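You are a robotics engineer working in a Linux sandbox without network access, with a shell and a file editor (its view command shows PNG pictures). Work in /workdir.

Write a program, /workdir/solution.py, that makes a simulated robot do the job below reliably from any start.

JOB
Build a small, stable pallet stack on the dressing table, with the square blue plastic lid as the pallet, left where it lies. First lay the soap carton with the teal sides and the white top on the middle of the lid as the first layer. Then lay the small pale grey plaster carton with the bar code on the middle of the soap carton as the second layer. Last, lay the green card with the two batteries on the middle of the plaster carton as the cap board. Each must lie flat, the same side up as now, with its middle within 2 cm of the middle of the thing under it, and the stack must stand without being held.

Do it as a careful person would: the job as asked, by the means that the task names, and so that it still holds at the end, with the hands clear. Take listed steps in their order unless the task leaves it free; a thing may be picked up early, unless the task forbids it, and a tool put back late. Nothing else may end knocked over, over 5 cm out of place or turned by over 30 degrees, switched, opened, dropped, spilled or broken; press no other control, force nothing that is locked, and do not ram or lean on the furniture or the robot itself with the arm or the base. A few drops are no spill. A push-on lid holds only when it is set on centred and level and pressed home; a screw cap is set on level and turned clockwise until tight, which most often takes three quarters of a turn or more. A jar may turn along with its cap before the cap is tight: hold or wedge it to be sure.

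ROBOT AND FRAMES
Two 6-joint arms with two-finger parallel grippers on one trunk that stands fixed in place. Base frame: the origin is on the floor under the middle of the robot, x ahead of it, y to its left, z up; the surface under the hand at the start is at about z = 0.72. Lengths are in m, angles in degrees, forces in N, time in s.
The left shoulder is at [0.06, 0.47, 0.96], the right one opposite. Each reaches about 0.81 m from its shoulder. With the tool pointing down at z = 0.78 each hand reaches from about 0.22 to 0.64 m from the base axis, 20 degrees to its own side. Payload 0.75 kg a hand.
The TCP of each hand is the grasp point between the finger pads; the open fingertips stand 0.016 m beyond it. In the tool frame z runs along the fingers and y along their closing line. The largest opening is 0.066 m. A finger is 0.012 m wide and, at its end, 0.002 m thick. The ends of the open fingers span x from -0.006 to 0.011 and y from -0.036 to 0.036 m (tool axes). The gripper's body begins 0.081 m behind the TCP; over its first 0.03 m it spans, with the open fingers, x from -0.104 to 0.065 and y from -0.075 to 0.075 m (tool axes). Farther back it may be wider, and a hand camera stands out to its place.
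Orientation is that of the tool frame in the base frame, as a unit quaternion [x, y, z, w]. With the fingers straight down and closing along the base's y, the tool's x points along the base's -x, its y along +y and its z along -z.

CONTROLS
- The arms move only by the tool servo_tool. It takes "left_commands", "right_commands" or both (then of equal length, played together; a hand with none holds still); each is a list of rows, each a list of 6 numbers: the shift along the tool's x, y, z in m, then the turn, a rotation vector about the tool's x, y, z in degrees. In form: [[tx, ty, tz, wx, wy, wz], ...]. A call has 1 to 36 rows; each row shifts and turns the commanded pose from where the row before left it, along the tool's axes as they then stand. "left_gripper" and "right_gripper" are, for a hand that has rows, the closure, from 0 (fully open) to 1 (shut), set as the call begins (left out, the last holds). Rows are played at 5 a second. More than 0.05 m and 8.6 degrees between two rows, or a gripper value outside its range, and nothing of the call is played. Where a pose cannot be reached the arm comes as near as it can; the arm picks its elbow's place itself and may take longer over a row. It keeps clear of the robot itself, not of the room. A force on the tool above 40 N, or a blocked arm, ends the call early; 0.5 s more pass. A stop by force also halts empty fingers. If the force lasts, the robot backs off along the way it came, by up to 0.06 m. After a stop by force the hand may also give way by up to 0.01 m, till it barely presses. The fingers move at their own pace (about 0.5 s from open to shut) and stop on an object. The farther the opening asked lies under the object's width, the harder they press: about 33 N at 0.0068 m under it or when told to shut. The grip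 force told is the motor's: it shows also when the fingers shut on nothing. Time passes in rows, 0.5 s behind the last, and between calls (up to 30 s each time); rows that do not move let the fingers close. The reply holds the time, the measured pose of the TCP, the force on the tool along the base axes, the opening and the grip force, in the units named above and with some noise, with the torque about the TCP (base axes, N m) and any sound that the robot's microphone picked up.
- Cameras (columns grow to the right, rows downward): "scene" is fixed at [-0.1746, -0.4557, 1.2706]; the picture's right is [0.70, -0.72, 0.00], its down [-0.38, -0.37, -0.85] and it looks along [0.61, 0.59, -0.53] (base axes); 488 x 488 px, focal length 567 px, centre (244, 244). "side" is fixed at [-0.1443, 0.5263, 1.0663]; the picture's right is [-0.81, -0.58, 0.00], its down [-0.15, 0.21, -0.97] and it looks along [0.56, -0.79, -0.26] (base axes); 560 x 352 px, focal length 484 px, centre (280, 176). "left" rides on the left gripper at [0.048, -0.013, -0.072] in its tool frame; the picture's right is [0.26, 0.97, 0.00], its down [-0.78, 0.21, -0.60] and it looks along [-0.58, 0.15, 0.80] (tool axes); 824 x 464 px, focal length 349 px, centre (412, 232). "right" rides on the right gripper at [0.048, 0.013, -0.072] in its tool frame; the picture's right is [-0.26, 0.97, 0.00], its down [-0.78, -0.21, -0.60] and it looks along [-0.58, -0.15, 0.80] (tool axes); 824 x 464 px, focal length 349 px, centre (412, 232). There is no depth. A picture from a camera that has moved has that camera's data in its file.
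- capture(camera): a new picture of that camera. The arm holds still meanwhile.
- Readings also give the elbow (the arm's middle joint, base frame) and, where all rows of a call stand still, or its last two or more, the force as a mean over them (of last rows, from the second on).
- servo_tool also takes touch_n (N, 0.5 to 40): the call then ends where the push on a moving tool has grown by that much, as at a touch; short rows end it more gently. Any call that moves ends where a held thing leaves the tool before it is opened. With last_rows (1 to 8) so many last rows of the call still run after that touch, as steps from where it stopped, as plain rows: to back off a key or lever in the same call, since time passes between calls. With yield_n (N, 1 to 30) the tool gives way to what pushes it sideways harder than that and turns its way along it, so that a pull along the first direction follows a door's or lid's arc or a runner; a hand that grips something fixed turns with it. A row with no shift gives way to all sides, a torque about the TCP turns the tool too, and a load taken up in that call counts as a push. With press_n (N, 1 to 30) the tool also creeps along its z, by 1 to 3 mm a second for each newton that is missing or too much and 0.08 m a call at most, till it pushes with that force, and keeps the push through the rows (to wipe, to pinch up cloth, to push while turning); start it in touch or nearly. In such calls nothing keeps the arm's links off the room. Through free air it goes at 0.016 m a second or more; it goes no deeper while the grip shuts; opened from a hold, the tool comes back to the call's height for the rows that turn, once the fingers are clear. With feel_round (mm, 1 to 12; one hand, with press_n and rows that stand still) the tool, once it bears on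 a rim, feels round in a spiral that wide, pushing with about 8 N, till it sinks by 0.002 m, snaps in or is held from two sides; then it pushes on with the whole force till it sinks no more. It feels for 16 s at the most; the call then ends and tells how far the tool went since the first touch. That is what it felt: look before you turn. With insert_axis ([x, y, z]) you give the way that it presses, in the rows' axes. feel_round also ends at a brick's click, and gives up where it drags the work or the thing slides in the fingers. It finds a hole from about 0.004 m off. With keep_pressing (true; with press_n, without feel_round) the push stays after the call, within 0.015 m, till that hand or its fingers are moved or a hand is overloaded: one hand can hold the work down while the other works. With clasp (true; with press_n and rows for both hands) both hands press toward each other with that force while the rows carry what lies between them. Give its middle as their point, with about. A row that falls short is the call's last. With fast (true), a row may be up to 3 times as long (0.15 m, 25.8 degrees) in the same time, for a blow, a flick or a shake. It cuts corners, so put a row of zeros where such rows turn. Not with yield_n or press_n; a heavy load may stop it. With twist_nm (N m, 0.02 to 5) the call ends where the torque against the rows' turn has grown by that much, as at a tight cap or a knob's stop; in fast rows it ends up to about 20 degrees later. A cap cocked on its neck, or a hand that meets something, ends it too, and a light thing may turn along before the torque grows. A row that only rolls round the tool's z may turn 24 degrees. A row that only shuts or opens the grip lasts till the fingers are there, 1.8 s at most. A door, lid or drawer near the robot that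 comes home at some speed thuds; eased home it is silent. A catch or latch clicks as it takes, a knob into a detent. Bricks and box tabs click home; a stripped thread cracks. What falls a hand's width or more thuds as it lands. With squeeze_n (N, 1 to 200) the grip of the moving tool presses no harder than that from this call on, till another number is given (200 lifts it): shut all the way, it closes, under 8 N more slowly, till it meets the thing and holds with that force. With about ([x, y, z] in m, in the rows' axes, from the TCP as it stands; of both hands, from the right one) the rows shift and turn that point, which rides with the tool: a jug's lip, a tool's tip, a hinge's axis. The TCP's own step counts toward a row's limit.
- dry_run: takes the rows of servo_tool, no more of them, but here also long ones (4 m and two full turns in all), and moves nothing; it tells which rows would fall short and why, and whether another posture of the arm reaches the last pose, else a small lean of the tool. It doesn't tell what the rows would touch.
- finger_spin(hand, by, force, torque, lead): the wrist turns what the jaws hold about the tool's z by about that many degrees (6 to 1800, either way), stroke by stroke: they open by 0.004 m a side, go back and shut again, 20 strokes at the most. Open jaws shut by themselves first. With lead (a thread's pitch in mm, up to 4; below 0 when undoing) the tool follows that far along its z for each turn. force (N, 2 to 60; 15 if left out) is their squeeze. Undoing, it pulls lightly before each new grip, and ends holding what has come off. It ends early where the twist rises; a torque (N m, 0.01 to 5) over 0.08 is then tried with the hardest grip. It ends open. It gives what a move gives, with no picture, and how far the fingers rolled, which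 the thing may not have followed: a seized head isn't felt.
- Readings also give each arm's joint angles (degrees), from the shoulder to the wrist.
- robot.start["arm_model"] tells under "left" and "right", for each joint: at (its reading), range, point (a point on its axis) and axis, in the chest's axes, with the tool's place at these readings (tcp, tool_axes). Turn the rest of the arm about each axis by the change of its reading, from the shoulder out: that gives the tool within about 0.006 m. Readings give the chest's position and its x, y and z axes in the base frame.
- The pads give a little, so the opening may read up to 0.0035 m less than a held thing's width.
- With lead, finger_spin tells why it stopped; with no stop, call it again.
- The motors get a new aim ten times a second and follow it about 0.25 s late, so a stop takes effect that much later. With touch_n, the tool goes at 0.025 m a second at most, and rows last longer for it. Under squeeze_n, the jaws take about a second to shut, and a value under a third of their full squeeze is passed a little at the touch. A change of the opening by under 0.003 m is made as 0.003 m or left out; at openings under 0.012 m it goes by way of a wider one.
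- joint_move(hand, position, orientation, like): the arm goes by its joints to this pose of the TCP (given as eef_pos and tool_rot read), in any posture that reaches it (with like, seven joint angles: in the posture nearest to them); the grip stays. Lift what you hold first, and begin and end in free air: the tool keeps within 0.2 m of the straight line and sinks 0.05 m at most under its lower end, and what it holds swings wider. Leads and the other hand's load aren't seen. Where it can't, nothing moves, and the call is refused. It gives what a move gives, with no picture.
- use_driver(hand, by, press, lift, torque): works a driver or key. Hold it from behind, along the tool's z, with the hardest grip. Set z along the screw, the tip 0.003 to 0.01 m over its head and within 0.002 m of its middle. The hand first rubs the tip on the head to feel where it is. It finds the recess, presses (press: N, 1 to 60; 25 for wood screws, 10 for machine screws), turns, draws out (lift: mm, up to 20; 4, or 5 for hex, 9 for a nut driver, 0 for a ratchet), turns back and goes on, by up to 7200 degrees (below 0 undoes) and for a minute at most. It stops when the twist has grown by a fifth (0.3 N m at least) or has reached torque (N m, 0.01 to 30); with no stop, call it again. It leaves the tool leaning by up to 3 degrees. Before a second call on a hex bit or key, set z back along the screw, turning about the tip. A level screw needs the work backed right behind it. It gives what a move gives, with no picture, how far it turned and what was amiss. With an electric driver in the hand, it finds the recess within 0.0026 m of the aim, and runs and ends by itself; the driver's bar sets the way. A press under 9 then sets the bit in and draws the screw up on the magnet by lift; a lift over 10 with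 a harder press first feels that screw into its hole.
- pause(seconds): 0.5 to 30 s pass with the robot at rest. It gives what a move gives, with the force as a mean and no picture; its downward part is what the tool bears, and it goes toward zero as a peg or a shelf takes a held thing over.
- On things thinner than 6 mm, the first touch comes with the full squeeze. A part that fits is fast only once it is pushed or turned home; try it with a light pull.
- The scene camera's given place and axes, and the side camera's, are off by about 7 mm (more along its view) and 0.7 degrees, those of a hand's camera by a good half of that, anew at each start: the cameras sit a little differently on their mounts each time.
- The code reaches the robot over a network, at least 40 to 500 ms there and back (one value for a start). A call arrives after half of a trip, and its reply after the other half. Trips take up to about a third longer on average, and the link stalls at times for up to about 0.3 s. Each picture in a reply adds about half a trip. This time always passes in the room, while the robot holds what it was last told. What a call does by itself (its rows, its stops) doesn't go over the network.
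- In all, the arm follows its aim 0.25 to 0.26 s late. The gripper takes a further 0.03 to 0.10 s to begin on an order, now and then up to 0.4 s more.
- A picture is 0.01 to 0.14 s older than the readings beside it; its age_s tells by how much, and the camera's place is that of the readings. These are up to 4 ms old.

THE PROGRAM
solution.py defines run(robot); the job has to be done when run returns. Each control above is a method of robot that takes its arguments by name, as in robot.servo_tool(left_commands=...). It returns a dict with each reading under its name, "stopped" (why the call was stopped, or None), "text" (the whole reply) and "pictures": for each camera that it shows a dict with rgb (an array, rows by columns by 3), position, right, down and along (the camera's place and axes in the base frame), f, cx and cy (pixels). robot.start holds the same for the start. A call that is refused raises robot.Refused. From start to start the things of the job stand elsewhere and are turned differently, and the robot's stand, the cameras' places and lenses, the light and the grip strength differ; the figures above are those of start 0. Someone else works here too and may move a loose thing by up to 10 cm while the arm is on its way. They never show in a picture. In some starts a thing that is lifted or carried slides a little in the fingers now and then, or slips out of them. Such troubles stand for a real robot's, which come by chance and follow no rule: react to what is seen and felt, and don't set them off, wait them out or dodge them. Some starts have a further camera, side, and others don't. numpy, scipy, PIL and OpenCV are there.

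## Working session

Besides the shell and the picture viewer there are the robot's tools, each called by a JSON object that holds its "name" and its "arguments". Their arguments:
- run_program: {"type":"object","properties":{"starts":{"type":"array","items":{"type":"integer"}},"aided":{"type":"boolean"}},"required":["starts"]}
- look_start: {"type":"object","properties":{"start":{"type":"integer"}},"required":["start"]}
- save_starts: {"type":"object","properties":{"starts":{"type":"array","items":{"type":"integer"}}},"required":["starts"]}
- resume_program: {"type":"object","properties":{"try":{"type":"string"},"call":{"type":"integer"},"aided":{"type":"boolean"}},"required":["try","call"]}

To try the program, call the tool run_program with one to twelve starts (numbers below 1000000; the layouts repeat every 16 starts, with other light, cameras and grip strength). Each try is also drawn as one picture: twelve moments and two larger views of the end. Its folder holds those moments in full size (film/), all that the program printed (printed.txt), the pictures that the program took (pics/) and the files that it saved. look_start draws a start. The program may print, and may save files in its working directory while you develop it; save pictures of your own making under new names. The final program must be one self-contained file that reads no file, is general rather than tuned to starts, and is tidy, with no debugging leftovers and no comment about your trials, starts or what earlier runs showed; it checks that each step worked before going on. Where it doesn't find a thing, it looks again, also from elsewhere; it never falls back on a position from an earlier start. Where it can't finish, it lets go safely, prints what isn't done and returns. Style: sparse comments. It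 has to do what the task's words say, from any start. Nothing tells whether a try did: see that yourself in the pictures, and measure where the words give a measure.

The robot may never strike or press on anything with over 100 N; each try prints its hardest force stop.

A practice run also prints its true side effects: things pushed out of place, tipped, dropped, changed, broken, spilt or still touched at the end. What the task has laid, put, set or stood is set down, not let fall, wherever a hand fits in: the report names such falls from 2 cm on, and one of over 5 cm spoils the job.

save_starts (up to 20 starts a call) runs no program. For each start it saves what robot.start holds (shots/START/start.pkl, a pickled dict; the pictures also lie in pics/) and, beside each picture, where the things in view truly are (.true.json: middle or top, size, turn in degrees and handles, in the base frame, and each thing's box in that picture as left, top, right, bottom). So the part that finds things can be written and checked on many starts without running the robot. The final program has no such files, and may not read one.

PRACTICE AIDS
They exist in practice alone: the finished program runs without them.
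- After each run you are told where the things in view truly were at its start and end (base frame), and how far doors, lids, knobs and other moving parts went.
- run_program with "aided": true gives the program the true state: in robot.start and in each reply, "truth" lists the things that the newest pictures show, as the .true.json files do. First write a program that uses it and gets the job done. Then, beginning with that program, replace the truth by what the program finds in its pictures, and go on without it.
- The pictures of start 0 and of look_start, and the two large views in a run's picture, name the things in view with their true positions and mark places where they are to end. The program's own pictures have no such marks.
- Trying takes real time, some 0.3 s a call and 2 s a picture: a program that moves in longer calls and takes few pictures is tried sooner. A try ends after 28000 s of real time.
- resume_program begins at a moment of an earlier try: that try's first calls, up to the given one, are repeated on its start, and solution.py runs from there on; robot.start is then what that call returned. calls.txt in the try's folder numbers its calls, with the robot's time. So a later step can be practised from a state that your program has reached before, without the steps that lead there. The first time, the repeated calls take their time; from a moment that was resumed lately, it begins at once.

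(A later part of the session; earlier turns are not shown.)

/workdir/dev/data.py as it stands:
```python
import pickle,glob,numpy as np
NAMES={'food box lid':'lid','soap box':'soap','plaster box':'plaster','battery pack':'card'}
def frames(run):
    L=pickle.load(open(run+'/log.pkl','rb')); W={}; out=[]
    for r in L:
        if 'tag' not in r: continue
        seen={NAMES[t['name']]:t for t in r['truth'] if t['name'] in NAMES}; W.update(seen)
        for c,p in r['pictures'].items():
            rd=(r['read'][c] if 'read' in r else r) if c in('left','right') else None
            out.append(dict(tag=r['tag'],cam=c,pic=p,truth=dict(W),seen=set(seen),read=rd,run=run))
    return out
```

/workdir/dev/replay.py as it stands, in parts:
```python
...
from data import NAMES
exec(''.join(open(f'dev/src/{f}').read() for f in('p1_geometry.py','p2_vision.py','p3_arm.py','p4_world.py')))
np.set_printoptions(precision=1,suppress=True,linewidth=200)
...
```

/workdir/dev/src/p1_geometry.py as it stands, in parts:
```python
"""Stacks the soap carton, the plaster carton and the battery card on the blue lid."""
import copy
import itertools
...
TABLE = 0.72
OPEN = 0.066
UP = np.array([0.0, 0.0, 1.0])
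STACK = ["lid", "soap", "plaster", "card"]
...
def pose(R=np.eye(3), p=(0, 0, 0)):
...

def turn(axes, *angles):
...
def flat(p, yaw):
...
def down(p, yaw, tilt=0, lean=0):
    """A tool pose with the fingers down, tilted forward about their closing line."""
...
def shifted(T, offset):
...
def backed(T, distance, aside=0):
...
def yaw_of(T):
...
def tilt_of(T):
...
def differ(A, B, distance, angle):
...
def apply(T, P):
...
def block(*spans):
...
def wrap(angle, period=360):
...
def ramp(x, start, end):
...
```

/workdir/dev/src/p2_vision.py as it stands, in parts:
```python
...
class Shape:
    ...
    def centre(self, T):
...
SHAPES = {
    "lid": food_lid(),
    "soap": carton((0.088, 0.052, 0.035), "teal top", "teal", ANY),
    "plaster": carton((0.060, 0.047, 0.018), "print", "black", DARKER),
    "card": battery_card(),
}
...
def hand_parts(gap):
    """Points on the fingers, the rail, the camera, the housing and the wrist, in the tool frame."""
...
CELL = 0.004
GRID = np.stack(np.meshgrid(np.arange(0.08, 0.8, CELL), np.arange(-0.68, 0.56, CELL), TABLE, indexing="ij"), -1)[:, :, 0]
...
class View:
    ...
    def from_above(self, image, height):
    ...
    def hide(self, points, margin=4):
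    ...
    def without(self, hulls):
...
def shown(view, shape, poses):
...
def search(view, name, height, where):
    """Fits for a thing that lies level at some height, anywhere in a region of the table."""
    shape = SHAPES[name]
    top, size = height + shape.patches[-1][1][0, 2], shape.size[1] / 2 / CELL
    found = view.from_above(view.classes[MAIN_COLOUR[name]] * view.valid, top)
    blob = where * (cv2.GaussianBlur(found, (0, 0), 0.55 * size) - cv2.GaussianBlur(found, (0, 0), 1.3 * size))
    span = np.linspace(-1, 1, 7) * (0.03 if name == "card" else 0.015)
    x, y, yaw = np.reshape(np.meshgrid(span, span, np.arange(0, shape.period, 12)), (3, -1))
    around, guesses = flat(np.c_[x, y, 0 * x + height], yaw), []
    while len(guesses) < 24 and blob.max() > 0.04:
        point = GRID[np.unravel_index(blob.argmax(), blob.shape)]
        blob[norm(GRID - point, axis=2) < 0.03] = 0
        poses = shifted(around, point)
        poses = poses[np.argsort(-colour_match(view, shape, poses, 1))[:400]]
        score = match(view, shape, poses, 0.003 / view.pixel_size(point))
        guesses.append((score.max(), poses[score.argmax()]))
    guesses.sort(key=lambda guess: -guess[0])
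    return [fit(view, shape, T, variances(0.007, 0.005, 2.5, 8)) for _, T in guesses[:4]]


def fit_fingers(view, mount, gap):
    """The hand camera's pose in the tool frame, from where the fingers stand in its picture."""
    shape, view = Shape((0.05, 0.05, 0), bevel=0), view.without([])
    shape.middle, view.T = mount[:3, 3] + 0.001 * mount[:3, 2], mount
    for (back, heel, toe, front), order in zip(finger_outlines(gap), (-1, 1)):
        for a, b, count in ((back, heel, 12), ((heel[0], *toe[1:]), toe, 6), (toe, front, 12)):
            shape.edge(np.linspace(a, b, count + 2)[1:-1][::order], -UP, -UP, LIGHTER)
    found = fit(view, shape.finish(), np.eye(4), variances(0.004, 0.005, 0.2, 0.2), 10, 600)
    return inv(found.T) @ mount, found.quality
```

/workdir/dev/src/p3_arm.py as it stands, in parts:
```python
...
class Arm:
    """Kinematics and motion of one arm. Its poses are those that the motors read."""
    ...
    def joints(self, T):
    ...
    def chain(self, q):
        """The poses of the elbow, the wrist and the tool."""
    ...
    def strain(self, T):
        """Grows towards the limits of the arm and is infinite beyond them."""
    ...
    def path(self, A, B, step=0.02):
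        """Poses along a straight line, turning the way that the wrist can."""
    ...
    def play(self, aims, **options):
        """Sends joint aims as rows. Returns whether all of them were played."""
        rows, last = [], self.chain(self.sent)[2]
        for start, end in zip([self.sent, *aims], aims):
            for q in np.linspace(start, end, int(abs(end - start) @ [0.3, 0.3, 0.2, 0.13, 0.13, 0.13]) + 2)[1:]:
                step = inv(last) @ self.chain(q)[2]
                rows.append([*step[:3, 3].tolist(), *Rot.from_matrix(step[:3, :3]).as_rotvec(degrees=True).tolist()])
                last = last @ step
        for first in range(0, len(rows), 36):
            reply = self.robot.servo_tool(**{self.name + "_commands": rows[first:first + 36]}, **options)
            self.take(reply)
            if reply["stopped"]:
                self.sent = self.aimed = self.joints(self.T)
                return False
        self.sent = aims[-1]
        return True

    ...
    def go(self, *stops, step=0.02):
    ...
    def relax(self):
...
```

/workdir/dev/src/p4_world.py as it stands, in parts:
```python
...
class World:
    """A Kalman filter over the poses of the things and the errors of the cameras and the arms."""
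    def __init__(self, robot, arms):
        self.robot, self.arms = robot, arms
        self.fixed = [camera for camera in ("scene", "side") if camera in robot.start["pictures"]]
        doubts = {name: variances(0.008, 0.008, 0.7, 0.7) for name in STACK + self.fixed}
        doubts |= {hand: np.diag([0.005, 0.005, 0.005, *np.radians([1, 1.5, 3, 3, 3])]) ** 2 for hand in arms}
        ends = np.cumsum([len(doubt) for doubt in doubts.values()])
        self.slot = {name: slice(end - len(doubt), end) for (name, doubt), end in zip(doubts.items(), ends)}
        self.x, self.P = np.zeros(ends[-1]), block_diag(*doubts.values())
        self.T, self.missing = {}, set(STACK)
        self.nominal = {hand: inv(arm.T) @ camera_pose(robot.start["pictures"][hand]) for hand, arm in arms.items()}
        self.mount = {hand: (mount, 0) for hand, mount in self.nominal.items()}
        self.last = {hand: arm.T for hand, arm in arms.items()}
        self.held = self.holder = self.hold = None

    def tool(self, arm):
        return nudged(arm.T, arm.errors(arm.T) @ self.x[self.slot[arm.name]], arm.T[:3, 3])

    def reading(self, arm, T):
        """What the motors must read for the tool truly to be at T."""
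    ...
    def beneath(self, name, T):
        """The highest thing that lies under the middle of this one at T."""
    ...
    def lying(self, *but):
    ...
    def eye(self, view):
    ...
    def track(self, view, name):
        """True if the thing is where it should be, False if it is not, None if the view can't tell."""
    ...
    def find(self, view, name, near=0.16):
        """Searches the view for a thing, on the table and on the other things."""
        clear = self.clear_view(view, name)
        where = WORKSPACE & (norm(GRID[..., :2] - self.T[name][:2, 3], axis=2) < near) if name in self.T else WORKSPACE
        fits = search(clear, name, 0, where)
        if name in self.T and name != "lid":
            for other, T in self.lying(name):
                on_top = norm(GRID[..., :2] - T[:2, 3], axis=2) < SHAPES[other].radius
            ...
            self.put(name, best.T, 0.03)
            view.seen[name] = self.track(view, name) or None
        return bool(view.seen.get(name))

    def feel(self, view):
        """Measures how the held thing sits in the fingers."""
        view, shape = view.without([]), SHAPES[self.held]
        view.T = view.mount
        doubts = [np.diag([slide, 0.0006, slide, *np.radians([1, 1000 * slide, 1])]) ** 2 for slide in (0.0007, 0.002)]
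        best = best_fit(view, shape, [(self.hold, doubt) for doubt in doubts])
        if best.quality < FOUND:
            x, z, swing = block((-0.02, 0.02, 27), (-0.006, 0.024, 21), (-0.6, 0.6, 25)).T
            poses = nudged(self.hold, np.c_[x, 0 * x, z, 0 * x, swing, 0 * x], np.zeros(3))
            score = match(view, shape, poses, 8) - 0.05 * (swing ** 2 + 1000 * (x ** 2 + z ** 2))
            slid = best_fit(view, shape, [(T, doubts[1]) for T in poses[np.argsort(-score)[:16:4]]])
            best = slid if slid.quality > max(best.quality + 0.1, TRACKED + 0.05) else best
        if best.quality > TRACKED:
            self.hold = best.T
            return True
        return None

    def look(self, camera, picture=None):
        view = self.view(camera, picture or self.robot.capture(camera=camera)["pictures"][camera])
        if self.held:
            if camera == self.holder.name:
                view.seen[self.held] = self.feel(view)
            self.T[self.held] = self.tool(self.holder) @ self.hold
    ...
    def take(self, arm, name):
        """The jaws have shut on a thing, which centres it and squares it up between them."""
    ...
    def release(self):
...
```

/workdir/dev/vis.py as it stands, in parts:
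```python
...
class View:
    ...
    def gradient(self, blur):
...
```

View /workdir/dev/o.png

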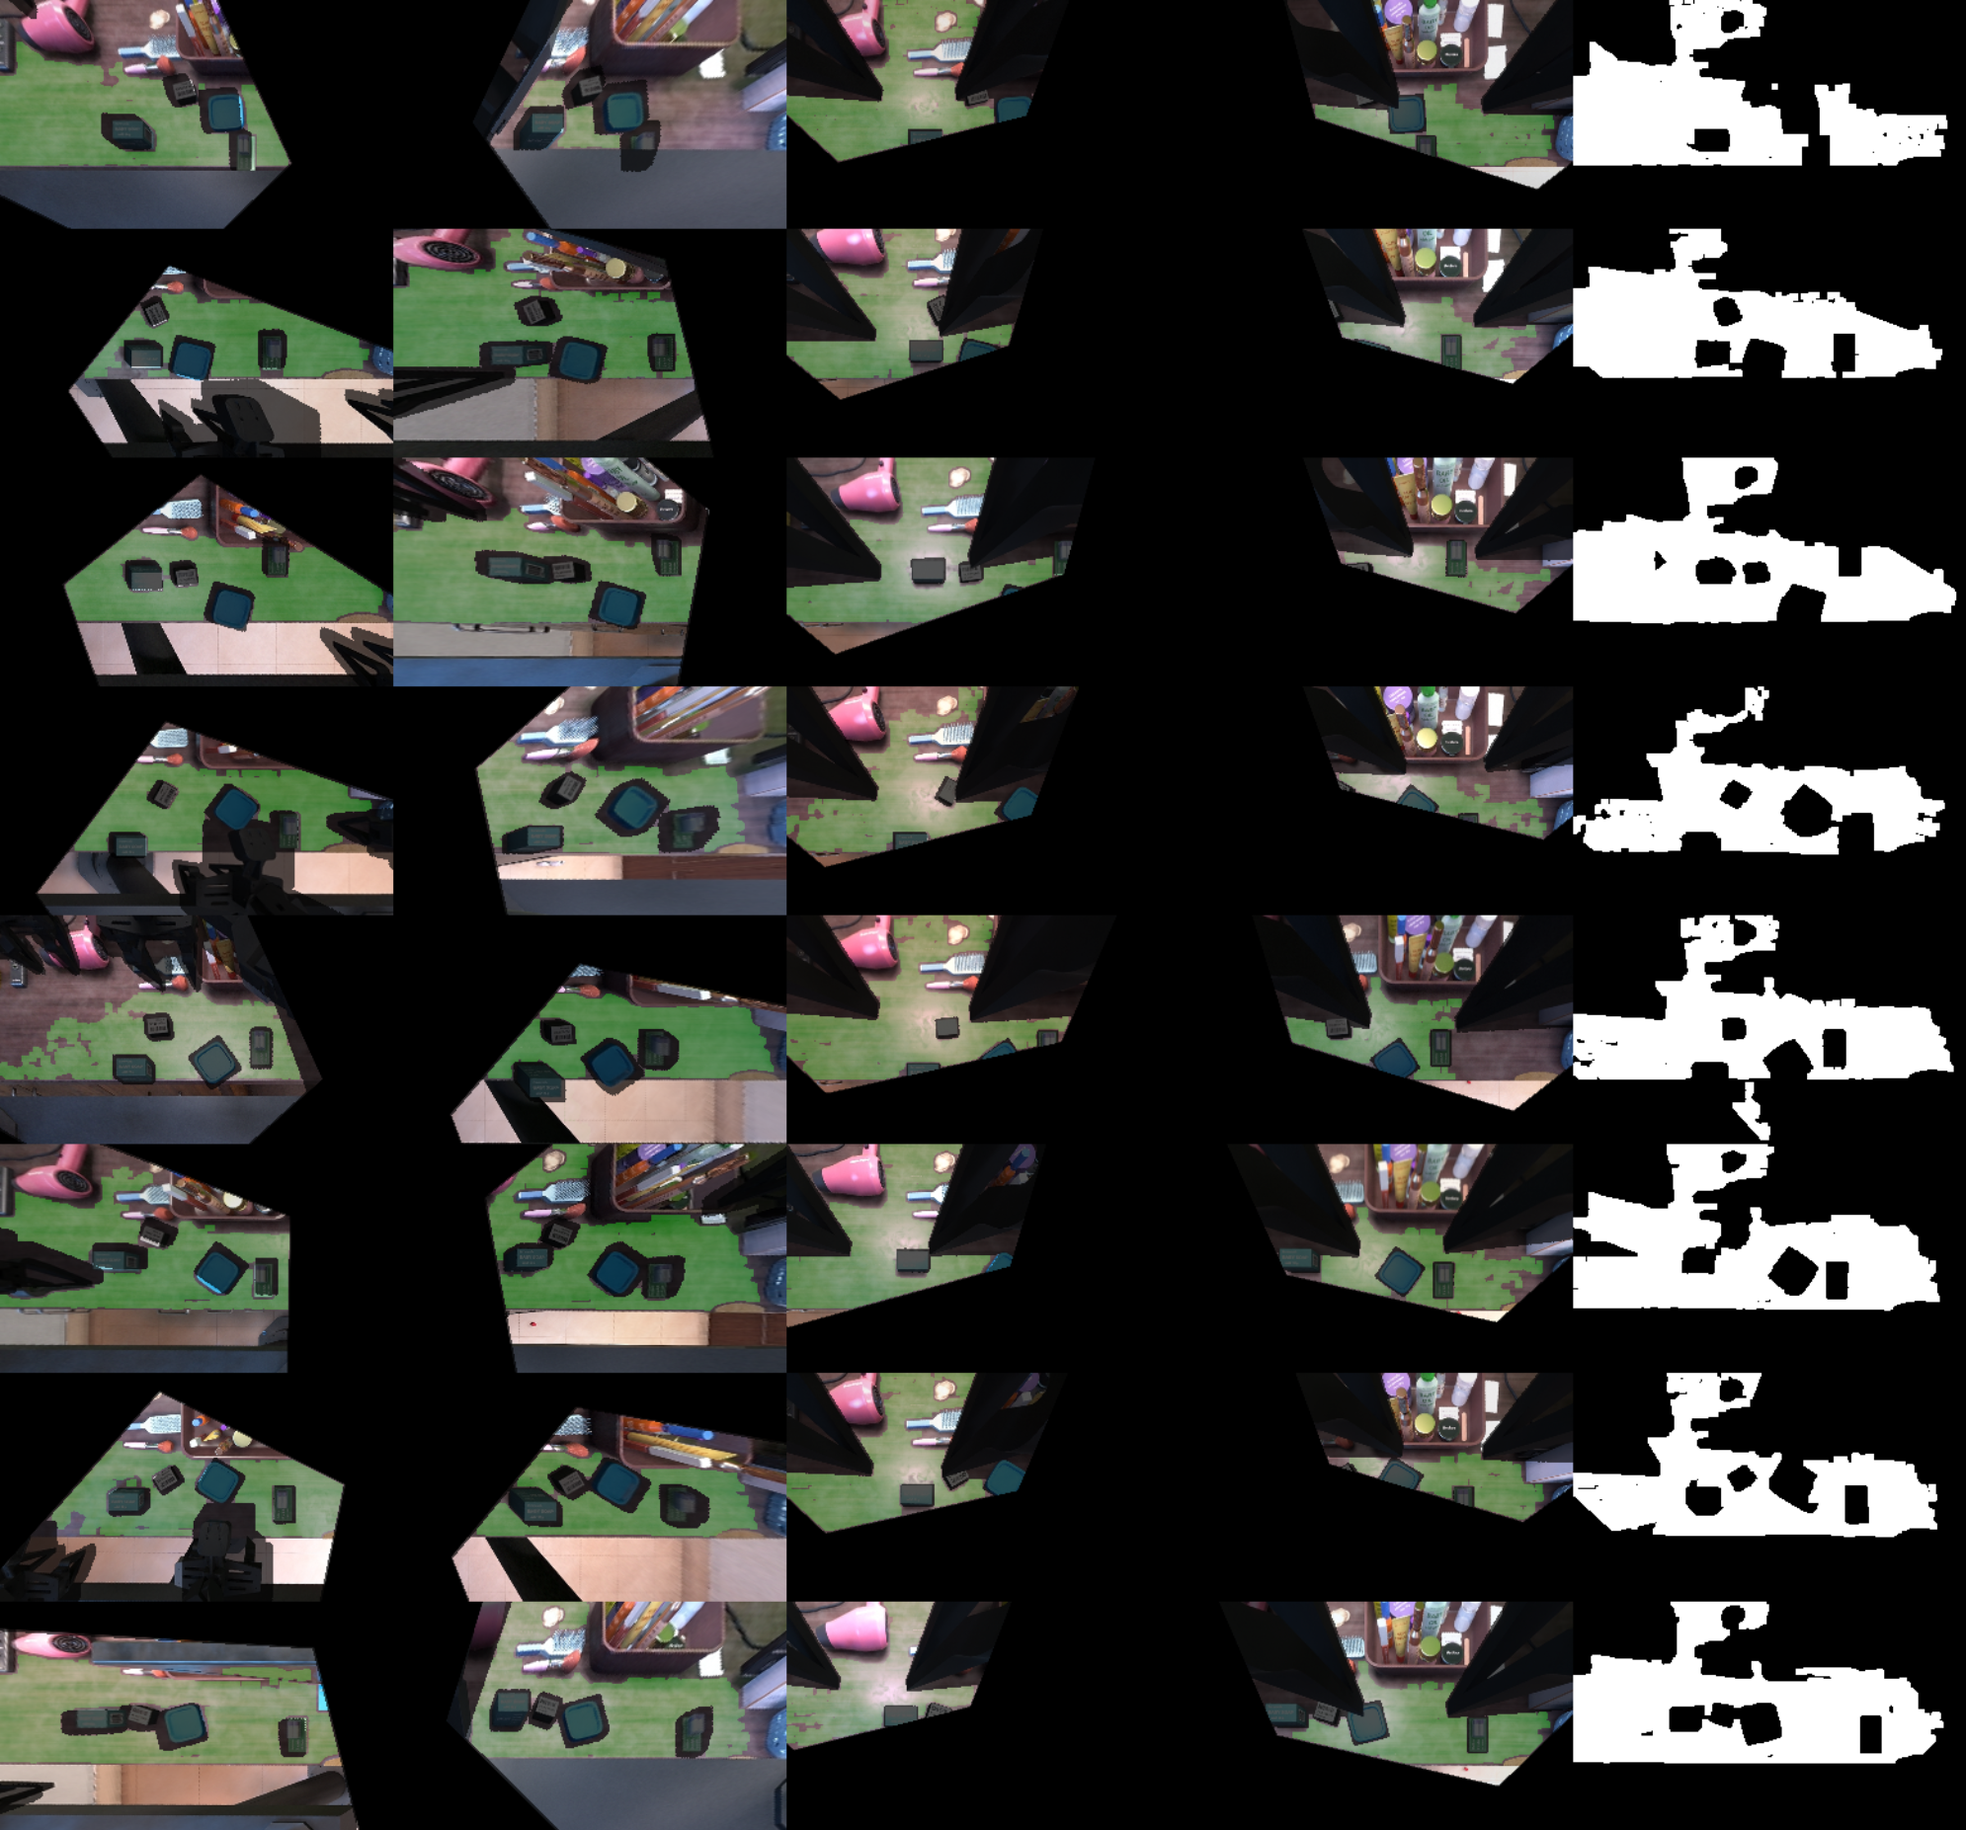

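```bash
cd /workdir/dev/src; python3 - <<'E'
s=open('p2_vision.py').read()
s=s.replace('''    blob = where * (cv2.GaussianBlur(found, (0, 0), 0.55 * size) - cv2.GaussianBlur(found, (0, 0), 1.3 * size))
''','''    (xx, xy), (_, yy) = map(np.gradient, np.gradient(cv2.GaussianBlur(found, (0, 0), 0.8 * size)))
    blob = where * size ** 2 * (-xx - yy - np.hypot(xx - yy, 2 * xy))
''').replace('blob.max() > 0.04','blob.max() > 0.06').replace('axis=2) < 0.03] = 0','axis=2) < 0.022] = 0')
s=s.replace('''def fit_fingers''','''def bare_table(view, among):
    """The cells that look like the table between the things and join up with it."""
    smooth = cv2.GaussianBlur(view.colours, (0, 0), 1.2)
    light = smooth[..., :1] + 25
    top = view.from_above(np.dstack([np.log(light), 2 * smooth[..., 1:] / light]), 0)
    seen = view.from_above(view.valid, 0) > 0.99
    if (seen & among).sum() < 200:
        return np.zeros_like(seen)
    off = top - np.median(top[seen & among], axis=0)
    even = norm(cv2.morphologyEx(top, cv2.MORPH_GRADIENT, np.ones((3, 3))), axis=2) < 0.2
    alike = seen & even & (norm(off[..., 1:], axis=2) < 0.2) & (abs(off[..., 0] - 0.1) < 0.75)
    labels = cv2.connectedComponents(cv2.morphologyEx(np.uint8(alike), cv2.MORPH_OPEN, np.ones((5, 5))), connectivity=4)[1]
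    return np.isin(labels, labels[among]) & (labels > 0)


def cells(points):
    return (points[..., 1::-1] - GRID[0, 0, 1::-1]) / CELL


def enclosed(points):
    mask = np.zeros(GRID.shape[:2], np.uint8)
    return cv2.fillConvexPoly(mask, cv2.convexHull(np.int32(np.round(cells(points)))), 1) > 0


def inside_by(mask):
    """The signed distance of each cell from the mask's border."""
    return CELL * np.subtract(*(cv2.distanceTransform(np.uint8(m), cv2.DIST_L2, 5) for m in (mask, ~mask)))


def fit_fingers''')
open('p2_vision.py','w').write(s)
s=open('p4_world.py').read()
s=s.replace('''        self.held = self.holder = self.hold = None

    def tool''','''        self.held = self.holder = self.hold = None
        self.ground = self.free = self.room = None

    def tool''')
s=s.replace('''            view.seen[name] = self.track(view, name)
        return view
''','''            view.seen[name] = self.track(view, name)
        if self.ground is not None and any(view.seen.get(name) for name, _ in self.lying()):
            self.map_table([view])
        return view

    def map_table(self, views):
        """Keeps up where the table is known to be clear of the other things on it."""
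        hulls = [apply(T, SHAPES[name].hull) for name, T in self.T.items()]
        if self.ground is None:
            corners = np.vstack(hulls)
            self.ground = enclosed(corners)
            self.free = enclosed(np.vstack([corners, corners * (0, 1, 1) + (0, 0.1, 0), corners * (0, 1, 1) - (0, 0.1, 0)]))
            self.free |= GRID[..., 0] < corners[:, 0].min() + 0.04
        for view in views:
            view.T = self.eye(view)
            self.free |= bare_table(view.without(hulls), self.ground)
        self.room = inside_by(cv2.morphologyEx(np.uint8(self.free), cv2.MORPH_CLOSE, np.ones((5, 5))) > 0)

    def room_at(self, points):
        """How far points are from the clutter, seen from above."""
        if self.room is None:
            return np.ones(points.shape[:-1])
        column, row = np.moveaxis(np.clip(np.round(cells(points)), 0, np.array(self.room.shape[::-1]) - 1).astype(int), -1, 0)
        return self.room[row, column]
''')
open('p4_world.py','w').write(s)
s=open('p3_arm.py').read()
s=s.replace('rows.append([*step[:3, 3].tolist(), *Rot.from_matrix(step[:3, :3]).as_rotvec(degrees=True).tolist()])','rows.append(np.r_[step[:3, 3], Rot.from_matrix(step[:3, :3]).as_rotvec(degrees=True)].round(7).tolist())')
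open('p3_arm.py','w').write(s)
E
cat > p5_plan.py <<'E'
# Planning

Grip = namedtuple("Grip", "width tip opening release squeeze")
GRIPS = {
    "soap": Grip(0.052, 0.010, OPEN, OPEN, 8),
    "plaster": Grip(0.047, 0.004, OPEN, OPEN, 6),
    "card": Grip(0.035, 0.004, 0.049, 0.052, 8),
}
RELAY_COST = 1.6
HOVER = 0.02


def grasps(name, leans=(0, -7, 7)):
    """Tool poses in the thing's frame, and what each costs."""
    shape, grip = SHAPES[name], GRIPS[name]
    yaws = (0, 180, 90, 270) if shape.size[0] < OPEN else (0, 180)
    yaw, tilt, lean = np.transpose(list(itertools.product(yaws, (0, 10, 20, 29, 37), leans)))
    G = down((0, 0, 0), yaw, tilt, lean)
    tips = apply(G, block((-0.006, 0.011, 2), (-grip.opening / 2, grip.opening / 2, 2), (0.016, 0.016, 1)))
    pad = apply(G, [(0.002, 0, 0.016 - (shape.height - grip.tip) / 2)])[:, 0]
    G[:, :3, 3] = np.c_[shape.handle[:2] - pad[:, :2], grip.tip - tips[..., 2].min(1)]
    return G, (tilt / 27) ** 2 + tilt / 60 + 0.025 * abs(lean) / shape.height * 0.15 + 3 * (yaw % 180 > 0)


def lookout(tool, name):
    """Where the hand's camera has the whole of a thing in view before it takes it."""
    return backed(tool, 0.085, 0.04 if name == "card" else 0.025)


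class Planner:
    """Chooses hands, grasps and resting places by their reach and by the room they leave."""

    def __init__(self, world):
        self.world, self.failures = world, {}

    def cost(self, arm, tools, name, floor):
        """What it costs to have the tool at these poses, with the thing's underside at a height."""
        world = self.world
        cost = arm.strain(world.reading(arm, tools)) + np.minimum(0.3 * arm.strain(world.reading(arm, lookout(tools, name))), 1)
        reached = np.isfinite(cost)
        points = apply(tools[reached], np.vstack(hand_parts(GRIPS[name].opening)))
        room, height = world.room_at(points), points[..., 2] - TABLE
        over = ramp(room, 0.01, -0.008) * ramp(height, 0.06, 0.04) + ramp(room, -0.005, -0.05) * ramp(height, 0.16, 0.11)
        cost[reached] += 2.5 * over.max(1, initial=0) + 5 * over.mean(1)
        for other, T in world.lying(name):
            if world.top(other) > floor + 0.002:
                cost[reached] += 8 * ramp(SHAPES[other].distance(T, points).min(1, initial=1), 0.016, 0) ** 2
        return cost

    def seat(self, name, support, yaw):
        """The thing's pose on its support, turned against it. The card's heavy end is drawn in."""
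        under = self.world.T[support]
        middle = [*SHAPES[support].centre(under)[:2], self.world.top(support)]
        return flat(middle, yaw_of(under) + yaw) @ pose(p=(-0.35 * SHAPES[name].handle[0], 0, 0))

    def seat_costs(self, arm, name, support, holds):
        """The soap lies level across the lid's rim on a diagonal; the others lie best along their support."""
        yaws = np.arange(0, 360, 15)
        askew = abs(wrap(yaws - 45, 90)) / 30 if support == "lid" else abs(wrap(yaws, 180)) / 110
        seats = self.seat(name, support, yaws)
        return yaws, askew + self.cost(arm, seats @ holds[:, None], name, self.world.top(support))

    def spots(self, name, support):
        """Free places on the table, with what it costs to go on from each to the support."""
        world, radius = self.world, SHAPES[name].radius
        points = GRID[::6, ::6][inside_by(world.ground)[::6, ::6] > 0.025]
        cramped = 3 * ramp(world.room_at(points), radius + 0.015, 0)
        for other, T in world.lying(name):
            cramped += 8 * ramp(SHAPES[other].distance(T, points), radius + 0.025, radius - 0.01) ** 2
        cramped += 2 * norm(points[:, :2] - world.T[name][:2, 3], axis=1) + 4 * abs(points[:, 1])
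        best = np.argsort(cramped)[:24]
        spots = flat(points[best, None], np.arange(0, 360, 30)).reshape(-1, 4, 4)
        cost = np.repeat(cramped[best] - cramped.min(), 12)
        if support:
            G, effort = grasps(name, [0])
            cost += RELAY_COST + np.min([
                (effort + self.seat_costs(arm, name, support, G)[1].min(1))[:, None] + self.cost(arm, spots @ G[:, None], name, TABLE)
                for arm in world.arms.values()], axis=(0, 1)).clip(0, 30)
        return spots, cost

    def destinations(self, arm, name, support, holds, starts, spots):
        """For each hold, the cost of each place: first the seats on the support, then the spots."""
        places, cost = spots[0], spots[1] + self.cost(arm, spots[0] @ holds[:, None], name, TABLE)
        yaws = []
        if support:
            yaws, seated = self.seat_costs(arm, name, support, holds)
            places, cost = np.vstack([self.seat(name, support, yaws), places]), np.hstack([seated, cost])
        roll = arm.joints(places @ holds[:, None])[..., 5] - arm.joints(starts)[:, None, 5]
        return yaws, cost + abs(roll) / 300

    def pick(self, name, support):
        """The best hand and grasp, with a key to remember it by."""
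        world, spots = self.world, self.spots(name, support)
        (G, effort), holds, options = grasps(name), grasps(name, [0])[0], []
        for arm in world.arms.values():
            onward = self.destinations(arm, name, support, holds, world.T[name] @ holds, spots)[1].min(1)
            cost = effort + self.cost(arm, world.T[name] @ G, name, world.T[name][2, 3]) + np.repeat(onward, len(G) // len(holds))
            options += [(c + self.failures.get((name, arm.name, i), 0), (name, arm.name, i)) for i, c in enumerate(cost)]
        cost, key = min(options)
        if cost > 25:
            raise GiveUp(f"neither hand can get at the {name}")
        return world.arms[key[1]], G[key[2]], key

    def place(self, support):
        """Where the held thing goes: a turn on the support, or else a pose on the table."""
        world = self.world
        arm, name, spots = world.holder, world.held, self.spots(world.held, support)
        yaws, cost = self.destinations(arm, name, support, self.carried()[None], world.tool(arm)[None], spots)
        best = cost[0].argmin()
        if not np.isfinite(cost[0, best]):
            raise GiveUp(f"there is no place in reach for the {name}")
        return (yaws[best], None) if best < len(yaws) else (None, spots[0][best - len(yaws)])

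    def carried(self):
        """The tool's pose over a level place for the held thing, so that its lowest corner just touches."""
        world, shape = self.world, SHAPES[self.world.held]
        G = inv(world.hold)
        yaw, pitch, lean = Rot.from_matrix(G[:3, :3] @ np.diag([-1, 1, -1])).as_euler("ZYX", degrees=True)
        G = down((0, 0, 0), yaw, np.clip(-pitch, -8, 38), lean)
        thing = G @ world.hold
        return shifted(G, -np.r_[shape.centre(thing)[:2], apply(thing, shape.hull)[:, 2].min()])

    def vantage(self, view, support, above):
        """A tool pose beside the support from which the held thing hides little of it."""
        world, arm = self.world, self.world.holder
        angle, distance, rise = block((0, 330, 12), (0.06, 0.12, 3), (0, 0.03, 2)).T
        tools = shifted(above, turn("Z", angle)[:, :, 0] * distance[:, None] + rise[:, None] * UP)
        view = view.without([])
        view.T = view.mount
        view.hide(apply(world.hold, SHAPES[world.held].hull))
        seen = sum(shown(view, SHAPES[name], inv(tools) @ world.T[name]) * weight for name, weight in ((support, 1), ("lid", 0.3)))
        detour = norm(tools[:, :3, 3] - world.tool(arm)[:3, 3], axis=1) + distance + 2 * rise
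        cost = self.cost(arm, tools, world.held, world.top(support)) + 6 * detour + 10 * np.maximum(self.headroom(arm, tools), 0) - 5 * seen
        return tools[cost.argmin()] if np.isfinite(cost.min()) else above

    def headroom(self, arm, tools):
        """How far the hand, with what it holds, must rise to pass clear of all that lies beneath."""
        world, parts = self.world, hand_parts(arm.gap)
        if world.holder is arm:
            parts += (apply(world.hold, SHAPES[world.held].points),)
        points = apply(tools, np.vstack(parts))
        room = world.room_at(points)
        floor = TABLE + HOVER + 0.04 * ramp(room, 0.01, -0.01) + 0.1 * ramp(room, -0.015, -0.06)
        for name, T in world.lying():
            beside = SHAPES[name].distance(T, points * (1, 1, 0) + T[2, 3] * UP)
            floor = np.maximum(floor, world.top(name) + HOVER - 1.5 * np.maximum(beside - 0.02, 0))
        return (floor - points[..., 2]).max(-1)

    def route(self, arm, goal):
        """Tool poses to the goal: well above things with an empty hand, low with a full one."""
        start = self.world.tool(arm)
        poses = np.vstack([[start], arm.path(start, goal)])
        rise = self.headroom(arm, poses)
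        if self.world.holder is arm:
            rise = np.maximum(rise, -np.minimum(*(norm(poses[:, :2, 3] - end[:2, 3], axis=1) for end in (start, goal))))
        else:
            rise = np.maximum(rise + 0.03, 0)
        poses = shifted(poses, rise[:, None] * UP)
        return np.vstack([arm.path(start, poses[0]), poses[1:], arm.path(poses[-1], goal)])


E
cat > p6_job.py <<'E'
# The job

class Setback(Exception):
    """A step went wrong; the job goes on from what can be seen."""


class GiveUp(Exception):
    """The job can't be finished."""


class Job:
    def __init__(self, robot):
        self.robot = robot
        self.arms = {name: Arm(robot, name) for name in ("left", "right")}
        self.world = World(robot, self.arms)
        self.planner = Planner(self.world)
        self.laid = dict.fromkeys(STACK, 0)
        self.active = None

    def check(self, arm, done, trouble):
        if self.world.holder is arm and arm.gap < GRIPS[self.world.held].width - 0.008:
            raise Setback(f"the {self.world.held} slipped out")
        if not done:
            raise Setback(trouble)

    def travel(self, arm, goal):
        self.active = arm
        self.check(arm, arm.follow(self.world.reading(arm, self.planner.route(arm, goal))), "the arm was stopped")

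    def settle(self, arm, goal, tolerance=0.0012):
        self.check(arm, arm.settle(self.world.reading(arm, goal), tolerance), "the hand did not get there")

    def withdraw(self, arm, distance):
        return arm.go(backed(arm.T, distance), step=0.008)

    def park(self, *arms):
        for arm in arms:
            home = down((0.3, 0.36 * arm.side, 0.97), -30 * arm.side)
            if differ(self.world.tool(arm), home, 0.05, 20):
                self.travel(arm, home)

    def other(self, arm):
        return next(other for other in self.arms.values() if other is not arm)

    def see(self, camera, name):
        view = self.world.look(camera)
        return view.seen.get(name) or self.world.find(view, name)

    def viewpoints(self):
        """Yields cameras to look with, moving the hands out of the way and then over the table."""
        yield from self.world.fixed
        self.park(*self.arms.values())
        yield from self.world.fixed
        for x, y, z, yaw in ((0.3, 0.08, 0.95, 0), (0.28, 0.28, 0.95, 0), (0.43, 0.12, 0.94, -50), (0.42, 0.3, 0.95, 20)):
            for arm in self.arms.values():
                self.park(self.other(arm))
                self.travel(arm, down((x, y * arm.side, z), yaw * arm.side))
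                yield arm.name

    def locate(self, views=()):
        """Looks from one place after another until no thing is missing."""
        world, seen = self.world, []
        for view in itertools.chain(views, map(world.look, self.viewpoints())):
            seen.append(view)
            for name in STACK:
                if name in world.missing:
                    world.find(view, name)
            if not world.missing and len(seen) >= len(views):
                return seen
        raise GiveUp(f"the {' and the '.join(sorted(world.missing))} could not be found")

    def survey(self):
        world, pictures = self.world, self.robot.start["pictures"]
        views = self.locate([world.look(camera, pictures[camera]) for camera in world.fixed + list(self.arms)])
        for view in views:
            for name in STACK:
                if name not in view.seen:
                    world.track(view, name)
        world.map_table(views)

    def in_place(self, name):
        world, support = self.world, STACK[STACK.index(name) - 1]
        if name == world.held or {name, support} & world.missing or world.beneath(name, world.T[name]) != support:
            return False
        offset = SHAPES[name].centre(world.T[name]) - SHAPES[support].centre(world.T[support])
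        strict = self.laid[name] < 3 and not any(world.beneath(other, T) == name for other, T in world.lying())
        return norm(offset[:2]) < (0.014 if strict else 0.018) and tilt_of(world.T[name]) < 9

    def next_move(self):
        """The next thing to move and what it goes on: nothing, if it is merely in the way."""
        world = self.world
        for support, name in zip(STACK, STACK[1:]):
            if not self.in_place(name):
                pile = {name, support}
                for other, T in sorted(world.lying(name), key=lambda item: item[1][2, 3]):
                    if world.beneath(other, T) in pile:
                        pile.add(other)
                pile -= {name, support}
                return (max(pile, key=world.top), None) if pile else (name, support)
        return None

    def confirm(self, camera, name, expected, distance):
        if not self.see(camera, name):
            self.world.missing.add(name)
            raise Setback(f"the {name} is not where it was")
        if differ(self.world.T[name], expected, distance, 15):
            raise Setback(f"the {name} has moved")

    def pick_up(self, name, support):
        world, grip = self.world, GRIPS[name]
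        arm, grasp, key = self.planner.pick(name, support)
        self.planner.failures[key] = self.planner.failures.get(key, 0) + 0.5
        self.park(self.other(arm))
        self.travel(arm, lookout(world.T[name] @ grasp, name))
        if abs(arm.gap - grip.opening) > 0.002:
            arm.grip(grip.opening)
        self.confirm(arm.name, name, world.T[name], 0.025)
        self.check(arm, np.isfinite(arm.strain(world.reading(arm, world.T[name] @ grasp))), "it is out of reach")
        self.settle(arm, backed(world.T[name] @ grasp, SHAPES[name].height - grip.tip + 0.018), 0.002)
        self.confirm(arm.name, name, world.T[name], 0.01)
        for _ in range(3):
            self.settle(arm, world.T[name] @ grasp)
            self.confirm(arm.name, name, world.T[name], 0.008)
            if not differ(world.tool(arm), world.T[name] @ grasp, 0.003, 5):
                break
        arm.grip(0, squeeze_n=grip.squeeze)
        width = grip.width if abs(grasp[1, 1]) > 0.7 else SHAPES[name].size[0]
        self.check(arm, abs(arm.gap - width) < 0.005, f"the fingers missed the {name}")
        world.take(arm, name)
        self.check(arm, arm.go(shifted(arm.T, HOVER * UP), step=0.007), "the lift was stopped")

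    def watch(self, arm, support):
        """Looks with the holding hand; the support must not be seen to have gone."""
        world = self.world
        view = world.look(arm.name)
        self.check(arm, True, None)
        if support and view.seen[support] is False:
            self.follow_support(support, view)
        return view

    def follow_support(self, support, view):
        world = self.world
        if not (world.find(view, support) or any(self.see(camera, support) for camera in world.fixed)):
            world.missing.add(support)
            raise Setback(f"the {support} is not where it was")

    def put_down(self, support):
        world, planner = self.world, self.planner
        arm, name = world.holder, world.held
        view = self.watch(arm, None)
        yaw, spot = planner.place(support)
        support = support if spot is None else None

        def goal(height):
            return shifted((planner.seat(name, support, yaw) if support else spot) @ planner.carried(), height * UP)

        if support:
            planned = world.T[support]
            self.travel(arm, planner.vantage(view, support, goal(HOVER)))
            view = self.watch(arm, support)
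            if not view.seen[support]:
                self.follow_support(support, view)
            self.check(arm, not differ(world.T[support], planned, 0.025, 15), f"the {support} has moved")
            self.check(arm, self.next_move() == (name, support), "the stack has changed")
        self.travel(arm, goal(HOVER))
        self.settle(arm, goal(HOVER), 0.003)
        planned = goal(0)
        self.watch(arm, support)
        if support and world.look("scene").seen[support] is False:
            self.follow_support(support, view)
        self.check(arm, not differ(goal(0), planned, 0.015, 15), "the place has moved")
        self.settle(arm, goal(0.008), 0.0015)
        self.lower(arm, goal(0)[2, 3])
        self.watch(arm, None)
        self.let_go(arm)
        self.laid[name] += bool(support)
        self.travel(arm, lookout(planned, name))
        if not self.see(arm.name, name):
            world.missing.add(name)

    def lower(self, arm, height):
        """Goes down in small steps until the held thing bears, about at the tool's expected height."""
        aim, stalled = arm.T, 0
        while True:
            before, aim = arm.T[2, 3], shifted(aim, -0.003 * UP)
            self.check(arm, arm.follow(aim[None], free=False), "setting down was stopped")
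            stalled = stalled + 1 if before - arm.T[2, 3] < 0.0013 else 0
            above = self.world.tool(arm)[2, 3] - height
            if stalled and above < 0.003 * stalled:
                return
            self.check(arm, stalled < 4 and above > -0.009, "the place is not as high as it was")

    def let_go(self, arm):
        name = self.world.held
        arm.relax()
        self.world.release()
        arm.grip(GRIPS[name].release if arm.gap < GRIPS[name].width + 0.005 else OPEN)
        self.withdraw(arm, SHAPES[name].height + 0.012)

    def recover(self):
        """Gets the working hand clear after a setback."""
        world, arm = self.world, self.active
        if world.held and arm.gap < GRIPS[world.held].width - 0.008:
            lost = world.held
            world.release()
            world.missing.add(lost)
            arm.go(shifted(arm.T, 0.04 * UP), step=0.01)
            arm.grip(OPEN)
        if world.held:
            arm.go(shifted(arm.T, np.clip(self.planner.headroom(arm, world.tool(arm)), 0.005, 0.04) * UP), step=0.007)
        elif arm:
            if arm.gap < OPEN - 0.003:
                arm.grip(min(arm.gap + 0.014, OPEN))
            self.withdraw(arm, np.clip(self.planner.headroom(arm, world.tool(arm)) + 0.03, 0, 0.08))
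            view = world.look(arm.name)
            for name in STACK:
                if name in world.missing and name in world.T:
                    world.find(view, name)

    def step(self):
        """Does the next thing that is needed. Returns whether the stack is finished."""
        world = self.world
        if world.ground is None:
            self.survey()
        elif world.held:
            name, support = self.next_move() if not world.missing else (None, None)
            self.put_down(support if name == world.held else None)
        elif world.missing:
            self.locate()
        elif self.next_move():
            self.pick_up(*self.next_move())
        else:
            self.park(*self.arms.values())
            verdicts = [world.look(camera).seen[STACK[-1]] for camera in world.fixed]
            if False in verdicts and True not in verdicts:
                world.missing.add(STACK[-1])
            return not self.next_move()
        return False

    def build(self):
        for _ in range(45):
            try:
                if self.step():
                    return
            except Setback as setback:
                print(f"Setback: {setback}.")
                self.recover()
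        raise GiveUp("too many tries failed")

    def stand_down(self):
        """Sets down whatever is held and takes the hands clear."""
        world = self.world
        with contextlib.suppress(Setback, GiveUp, self.robot.Refused):
            if world.held:
                self.put_down(None)
        with contextlib.suppress(Setback, self.robot.Refused):
            if world.held:
                arm, T = world.holder, world.tool(world.holder) @ world.hold
                drop = apply(T, SHAPES[world.held].hull)[:, 2].min() - world.top(world.beneath(world.held, T))
                with contextlib.suppress(Setback):
                    self.lower(arm, world.tool(arm)[2, 3] - drop)
                self.let_go(arm)
            self.park(*self.arms.values())


def run(robot):
    job = Job(robot)
    try:
        job.build()
        print("Done: the soap, the plaster and the card are stacked on the lid.")
    except (GiveUp, robot.Refused) as reason:
        job.stand_down()
        undone = [name for name in STACK[1:] if not job.in_place(name)]
        print(f"Not done, because {reason}. Not known to be in place: {', '.join(undone) or 'nothing'}.")
E
sed -i 's/^import copy$/import contextlib\nimport copy/' p1_geometry.py
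cd /workdir; cat > dev/dbg.py <<'E'


# ---- practice-only logging ----
import pickle, sys, time, traceback
_N = {'food box lid': 'lid', 'soap box': 'soap', 'plaster box': 'plaster', 'battery pack': 'card'}
_F = open('notes.txt', 'w'); _L = []; _TR = {}; _Q = {}; _run = run; _cnt = [0]
np.set_printoptions(precision=1, suppress=True, linewidth=200)
def _p(*a): _F.write(' '.join(map(str, a)) + '\n'); _F.flush()
def _who():
    f = sys._getframe(2); names = []
    while f:
        if f.f_code.co_name in ('pick_up', 'put_down', 'survey', 'locate', 'recover', 'lower', 'let_go', 'park', 'travel', 'settle', 'stand_down') : names.append(f.f_code.co_name[:4] + (str(f.f_lineno - f.f_code.co_firstlineno) if '_' in f.f_code.co_name else ''))
        f = f.f_back
    return '.'.join(dict.fromkeys(names[::-1]))
class _Robot:
    def __init__(s, r): s.r = r; s.start = r.start; s.Refused = r.Refused; s.learn(r.start); _L.append(('start', r.start))
    def learn(s, r):
        for t in r.get('truth') or []:
            if t['name'] in _N: _TR[_N[t['name']]] = t
    def servo_tool(s, **k):
        r = s.r.servo_tool(**k); _L.append(('servo', k, r)); _cnt[0] += 1
        if r['stopped']: _p('   STOP', _who(), r['stopped'][:110])
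        return r
    def capture(s, **k):
        r = s.r.capture(**k); s.learn(r); _L.append(('capture', k, r)); _cnt[0] += 1; return r
_best = best_fit
def best_fit(view, shape, starts):
    f = _best(view, shape, starts); k = next(k for k, s in SHAPES.items() if s is shape)
    if k not in _Q or f.quality > _Q[k].quality: _Q[k] = f
    return f
def _err(w, k):
    if k not in w.T or k not in _TR or 'lid' not in w.T or 'lid' not in _TR: return ' ' * 10
    ref = 'lid'
    e = (SHAPES[k].centre(w.T[k]) - SHAPES[ref].centre(w.T[ref]) - _TR[k]['centre'] + _TR[ref]['centre']) * 1e3
    return ' %3.0f%3.0f%3.0f' % tuple(e) if k != 'lid' else ''
_look = World.look
def look(w, camera, picture=None):
    _Q.clear(); v = _look(w, camera, picture); s = '%3d %-14s %s' % (_cnt[0], _who()[:14], camera[:2])
    for k in STACK:
        s += ' |' + ('H' if k == w.held else '') + {None: '-', True: '+', False: 'x'}[v.seen.get(k)] + ('%.2f/%.1f' % (_Q[k].quality, _Q[k].shown) if k in _Q else '') + (_err(w, k) if _TR else '')
    if w.held: s += ' hold %s %.0f' % (SHAPES[w.held].centre(w.hold) * 1e3, np.degrees(np.arcsin(w.hold[0, 2])))
    _p(s)
    _L.append(('state', _cnt[0], camera, _who(), {k: inv(w.eye(v)) @ T for k, T in w.T.items()}, dict(v.seen), {k: T.copy() for k, T in w.T.items()}, dict(_TR)))
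    return v
World.look = look
_find = World.find
def find(w, v, name, *a):
    r = _find(w, v, name, *a); _p('     find', name, v.camera, r, (w.T[name][:3, 3] * 1e3).round() if r else ''); return r
World.find = find
_pick = Planner.pick
def pick(s, name, support):
    t = time.time(); arm, G, key = _pick(s, name, support)
    _p('PICK', name, '->', support, arm.name, Rot.from_matrix(G[:3, :3] @ np.diag([-1, 1, -1])).as_euler('ZYX', degrees=True).round(), 'cost %.1f' % s.cost(arm, (s.world.T[name] @ G)[None], name, s.world.T[name][2, 3])[0], '%.1fs' % (time.time() - t)); return arm, G, key
Planner.pick = pick
_place = Planner.place
def place(s, support):
    r = _place(s, support); _p('PLACE', support, r[0], '' if r[1] is None else (r[1][:3, 3] * 1e3, yaw_of(r[1]))); return r
Planner.place = place
_follow = Arm.follow
def follow(a, poses, free=True):
    r = _follow(a, poses, free); f = _L[-1][2][a.name + '_force']
    _p('        %3d mv %-18s n%d err %s F%.0f gap %.1f' % (_cnt[0], _who()[:18], len(poses), (a.T[:3, 3] - poses[-1][:3, 3]) * 1e3, norm(f), a.gap * 1e3)); return r
Arm.follow = follow
_print = print
def print(*a): _p('!!', *a); _print(*a)
def run(robot):
    t = time.time()
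    try: _run(_Robot(robot))
    except Exception: _p(traceback.format_exc()); _print(traceback.format_exc())
    _print('calls', _cnt[0], 'real %.0fs' % (time.time() - t))
    pickle.dump(_L, open('log.pkl', 'wb'))
E
cat > dev/build.sh <<'E'
#!/bin/bash
cd /workdir
cat dev/src/p?_*.py > dev/final.py
if [ "$1" = final ]; then cp dev/final.py solution.py; else cat dev/final.py dev/dbg.py > solution.py; fi
python3 -m py_compile solution.py && wc -l dev/final.py
E
chmod +x dev/build.sh; dev/build.sh
cat > dev/t13.py <<'E'
import sys,pickle,time,glob,json
sys.path.insert(0,'dev')
from final import *
from data import NAMES
np.set_printoptions(precision=3,suppress=True,linewidth=200)
for i in map(int,sys.argv[1].split(',')):
    S=pickle.load(open(f'shots/{i}/start.pkl','rb')); W={}
    for f in glob.glob(f'shots/{i}/pics/*.true.json'):
        for t in json.load(open(f))['things']:
            if t['name'] in NAMES: W[NAMES[t['name']]]=t
    if len(sys.argv)>2: S['pictures'].pop('side')
    class R: start=S
    j=Job(R); t=time.time()
    try: j.survey()
    except AttributeError: print(i,'needs more looks',j.world.missing); continue
    w=j.world; s=f'{i:2d} {time.time()-t:.1f}s err '+' '.join('%2.0f'%(1e3*norm(SHAPES[k].centre(w.T[k])-W[k]['centre'])) for k in STACK)
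    for sup,k in zip(STACK,STACK[1:]):
        t=time.time(); arm,G,key=j.planner.pick(k,sup); e=Rot.from_matrix(G[:3,:3]@np.diag([-1,1,-1])).as_euler('ZYX',degrees=True).round()
        c=j.planner.cost(arm,(w.T[k]@G)[None],k,TABLE)[0]
        arm.T=w.reading(arm,w.T[k]@G); w.take(arm,k); yaw,spot=j.planner.place(sup)
        s+=f' | {k[:2]} {arm.name[0]} {e[0]:4.0f} {-e[1]:2.0f} {e[2]:2.0f} c{c:.1f} '+(f'y{yaw:3d}' if spot is None else f'RELAY {spot[0,3]:.2f},{spot[1,3]:.2f}')
        w.held=w.holder=None; w.T[k]=j.planner.seat(k,sup,yaw if yaw is not None else 45)
    print(s,f'{time.time()-t:.1f}s')
E
python3 dev/t13.py 0,1,2,3,4,5,6,7,8,9,10,11,12,13,14,15 noside
```

```text
1260 dev/final.py
 0 2.2s err  6  5  7  7 | so l  180 -0  0 c0.0 RELAY 0.34,0.02 | pl r  -90 20  0 c0.7 y  0 | ca r    0 -0  0 c0.3 y  0 0.4s
 1 2.1s err  3  2  2  3 | so l  180 10  0 c0.0 y 45 | pl l    0 20 -7 c0.3 y180 | ca r    0 -0  0 c0.0 y180 0.4s
2 needs more looks {'plaster'}
 3 2.3s err  8  6  7  8 | so l  180 -0  0 c0.0 RELAY 0.32,0.02 | pl l  180 10  0 c0.3 RELAY 0.34,-0.01 | ca r    0 -0  0 c0.6 y180 0.4s
 4 2.1s err 13 14 15 14 | so l  180 10 -7 c0.2 y135 | pl l  180 10  0 c0.1 y  0 | ca r  180 -0  0 c0.9 y180 0.4s
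 5 2.7s err 10 10 11 11 | so l  180 -0  0 c0.0 RELAY 0.30,0.02 | pl l  180 29  0 c0.1 y 15 | ca r    0 -0  0 c0.0 y  0 0.4s
 6 2.3s err  4  1  4  4 | so l  180 -0  0 c0.0 RELAY 0.39,0.02 | pl l  -90 20  0 c0.5 RELAY 0.42,-0.01 | ca r    0 -0  0 c0.0 y180 0.4s
 7 2.3s err  4  3  3  3 | so l  180 -0  0 c0.5 RELAY 0.39,0.11 | pl l  180 10  0 c0.0 RELAY 0.39,-0.01 | ca r    0 10  0 c1.8 y180 0.4s
 8 2.5s err  2  3  2  3 | so l  180 10  0 c0.0 RELAY 0.39,-0.01 | pl l  180 20  0 c0.0 RELAY 0.39,-0.01 | ca r    0 -0  0 c0.1 y180 0.4s
 9 2.4s err  2  3  2  2 | so l  180 -0  0 c0.0 RELAY 0.37,0.02 | pl l  180 10  0 c0.0 RELAY 0.37,0.02 | ca r  180 -0  0 c1.0 y180 0.4s
10 2.4s err  1  2  2  1 | so l  180 20  0 c0.4 y 45 | pl l  180 20  0 c0.2 y 15 | ca r    0 10  0 c1.4 y  0 0.4s
11 2.5s err  4  3  4  5 | so r    0 20 -7 c1.3 y315 | pl l    0 20  0 c0.0 y  0 | ca r    0 -0  0 c0.9 y  0 0.4s
12 2.5s err  2  2  2  2 | so l  180 -0  0 c0.0 y 45 | pl l  180 -0  0 c0.2 y  0 | ca r    0 10  0 c1.4 y  0 0.4s
13 2.3s err  5  2  4  5 | so l  180 -0  0 c0.0 RELAY 0.32,0.02 | pl r    0 10  0 c3.2 y  0 | ca r    0 -0 -7 c1.1 y  0 0.5s
14 2.4s err  7  7  7  6 | so l    0 20  0 c0.8 y315 | pl l  180 10  0 c0.0 y180 | ca r    0 -0  0 c0.1 y  0 0.4s
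15 2.5s err  1  1  2  2 | so r    0 10  0 c0.0 y 45 | pl l  180 20  0 c0.5 y 15 | ca r    0 -0 -7 c1.4 y  0 0.4s
```

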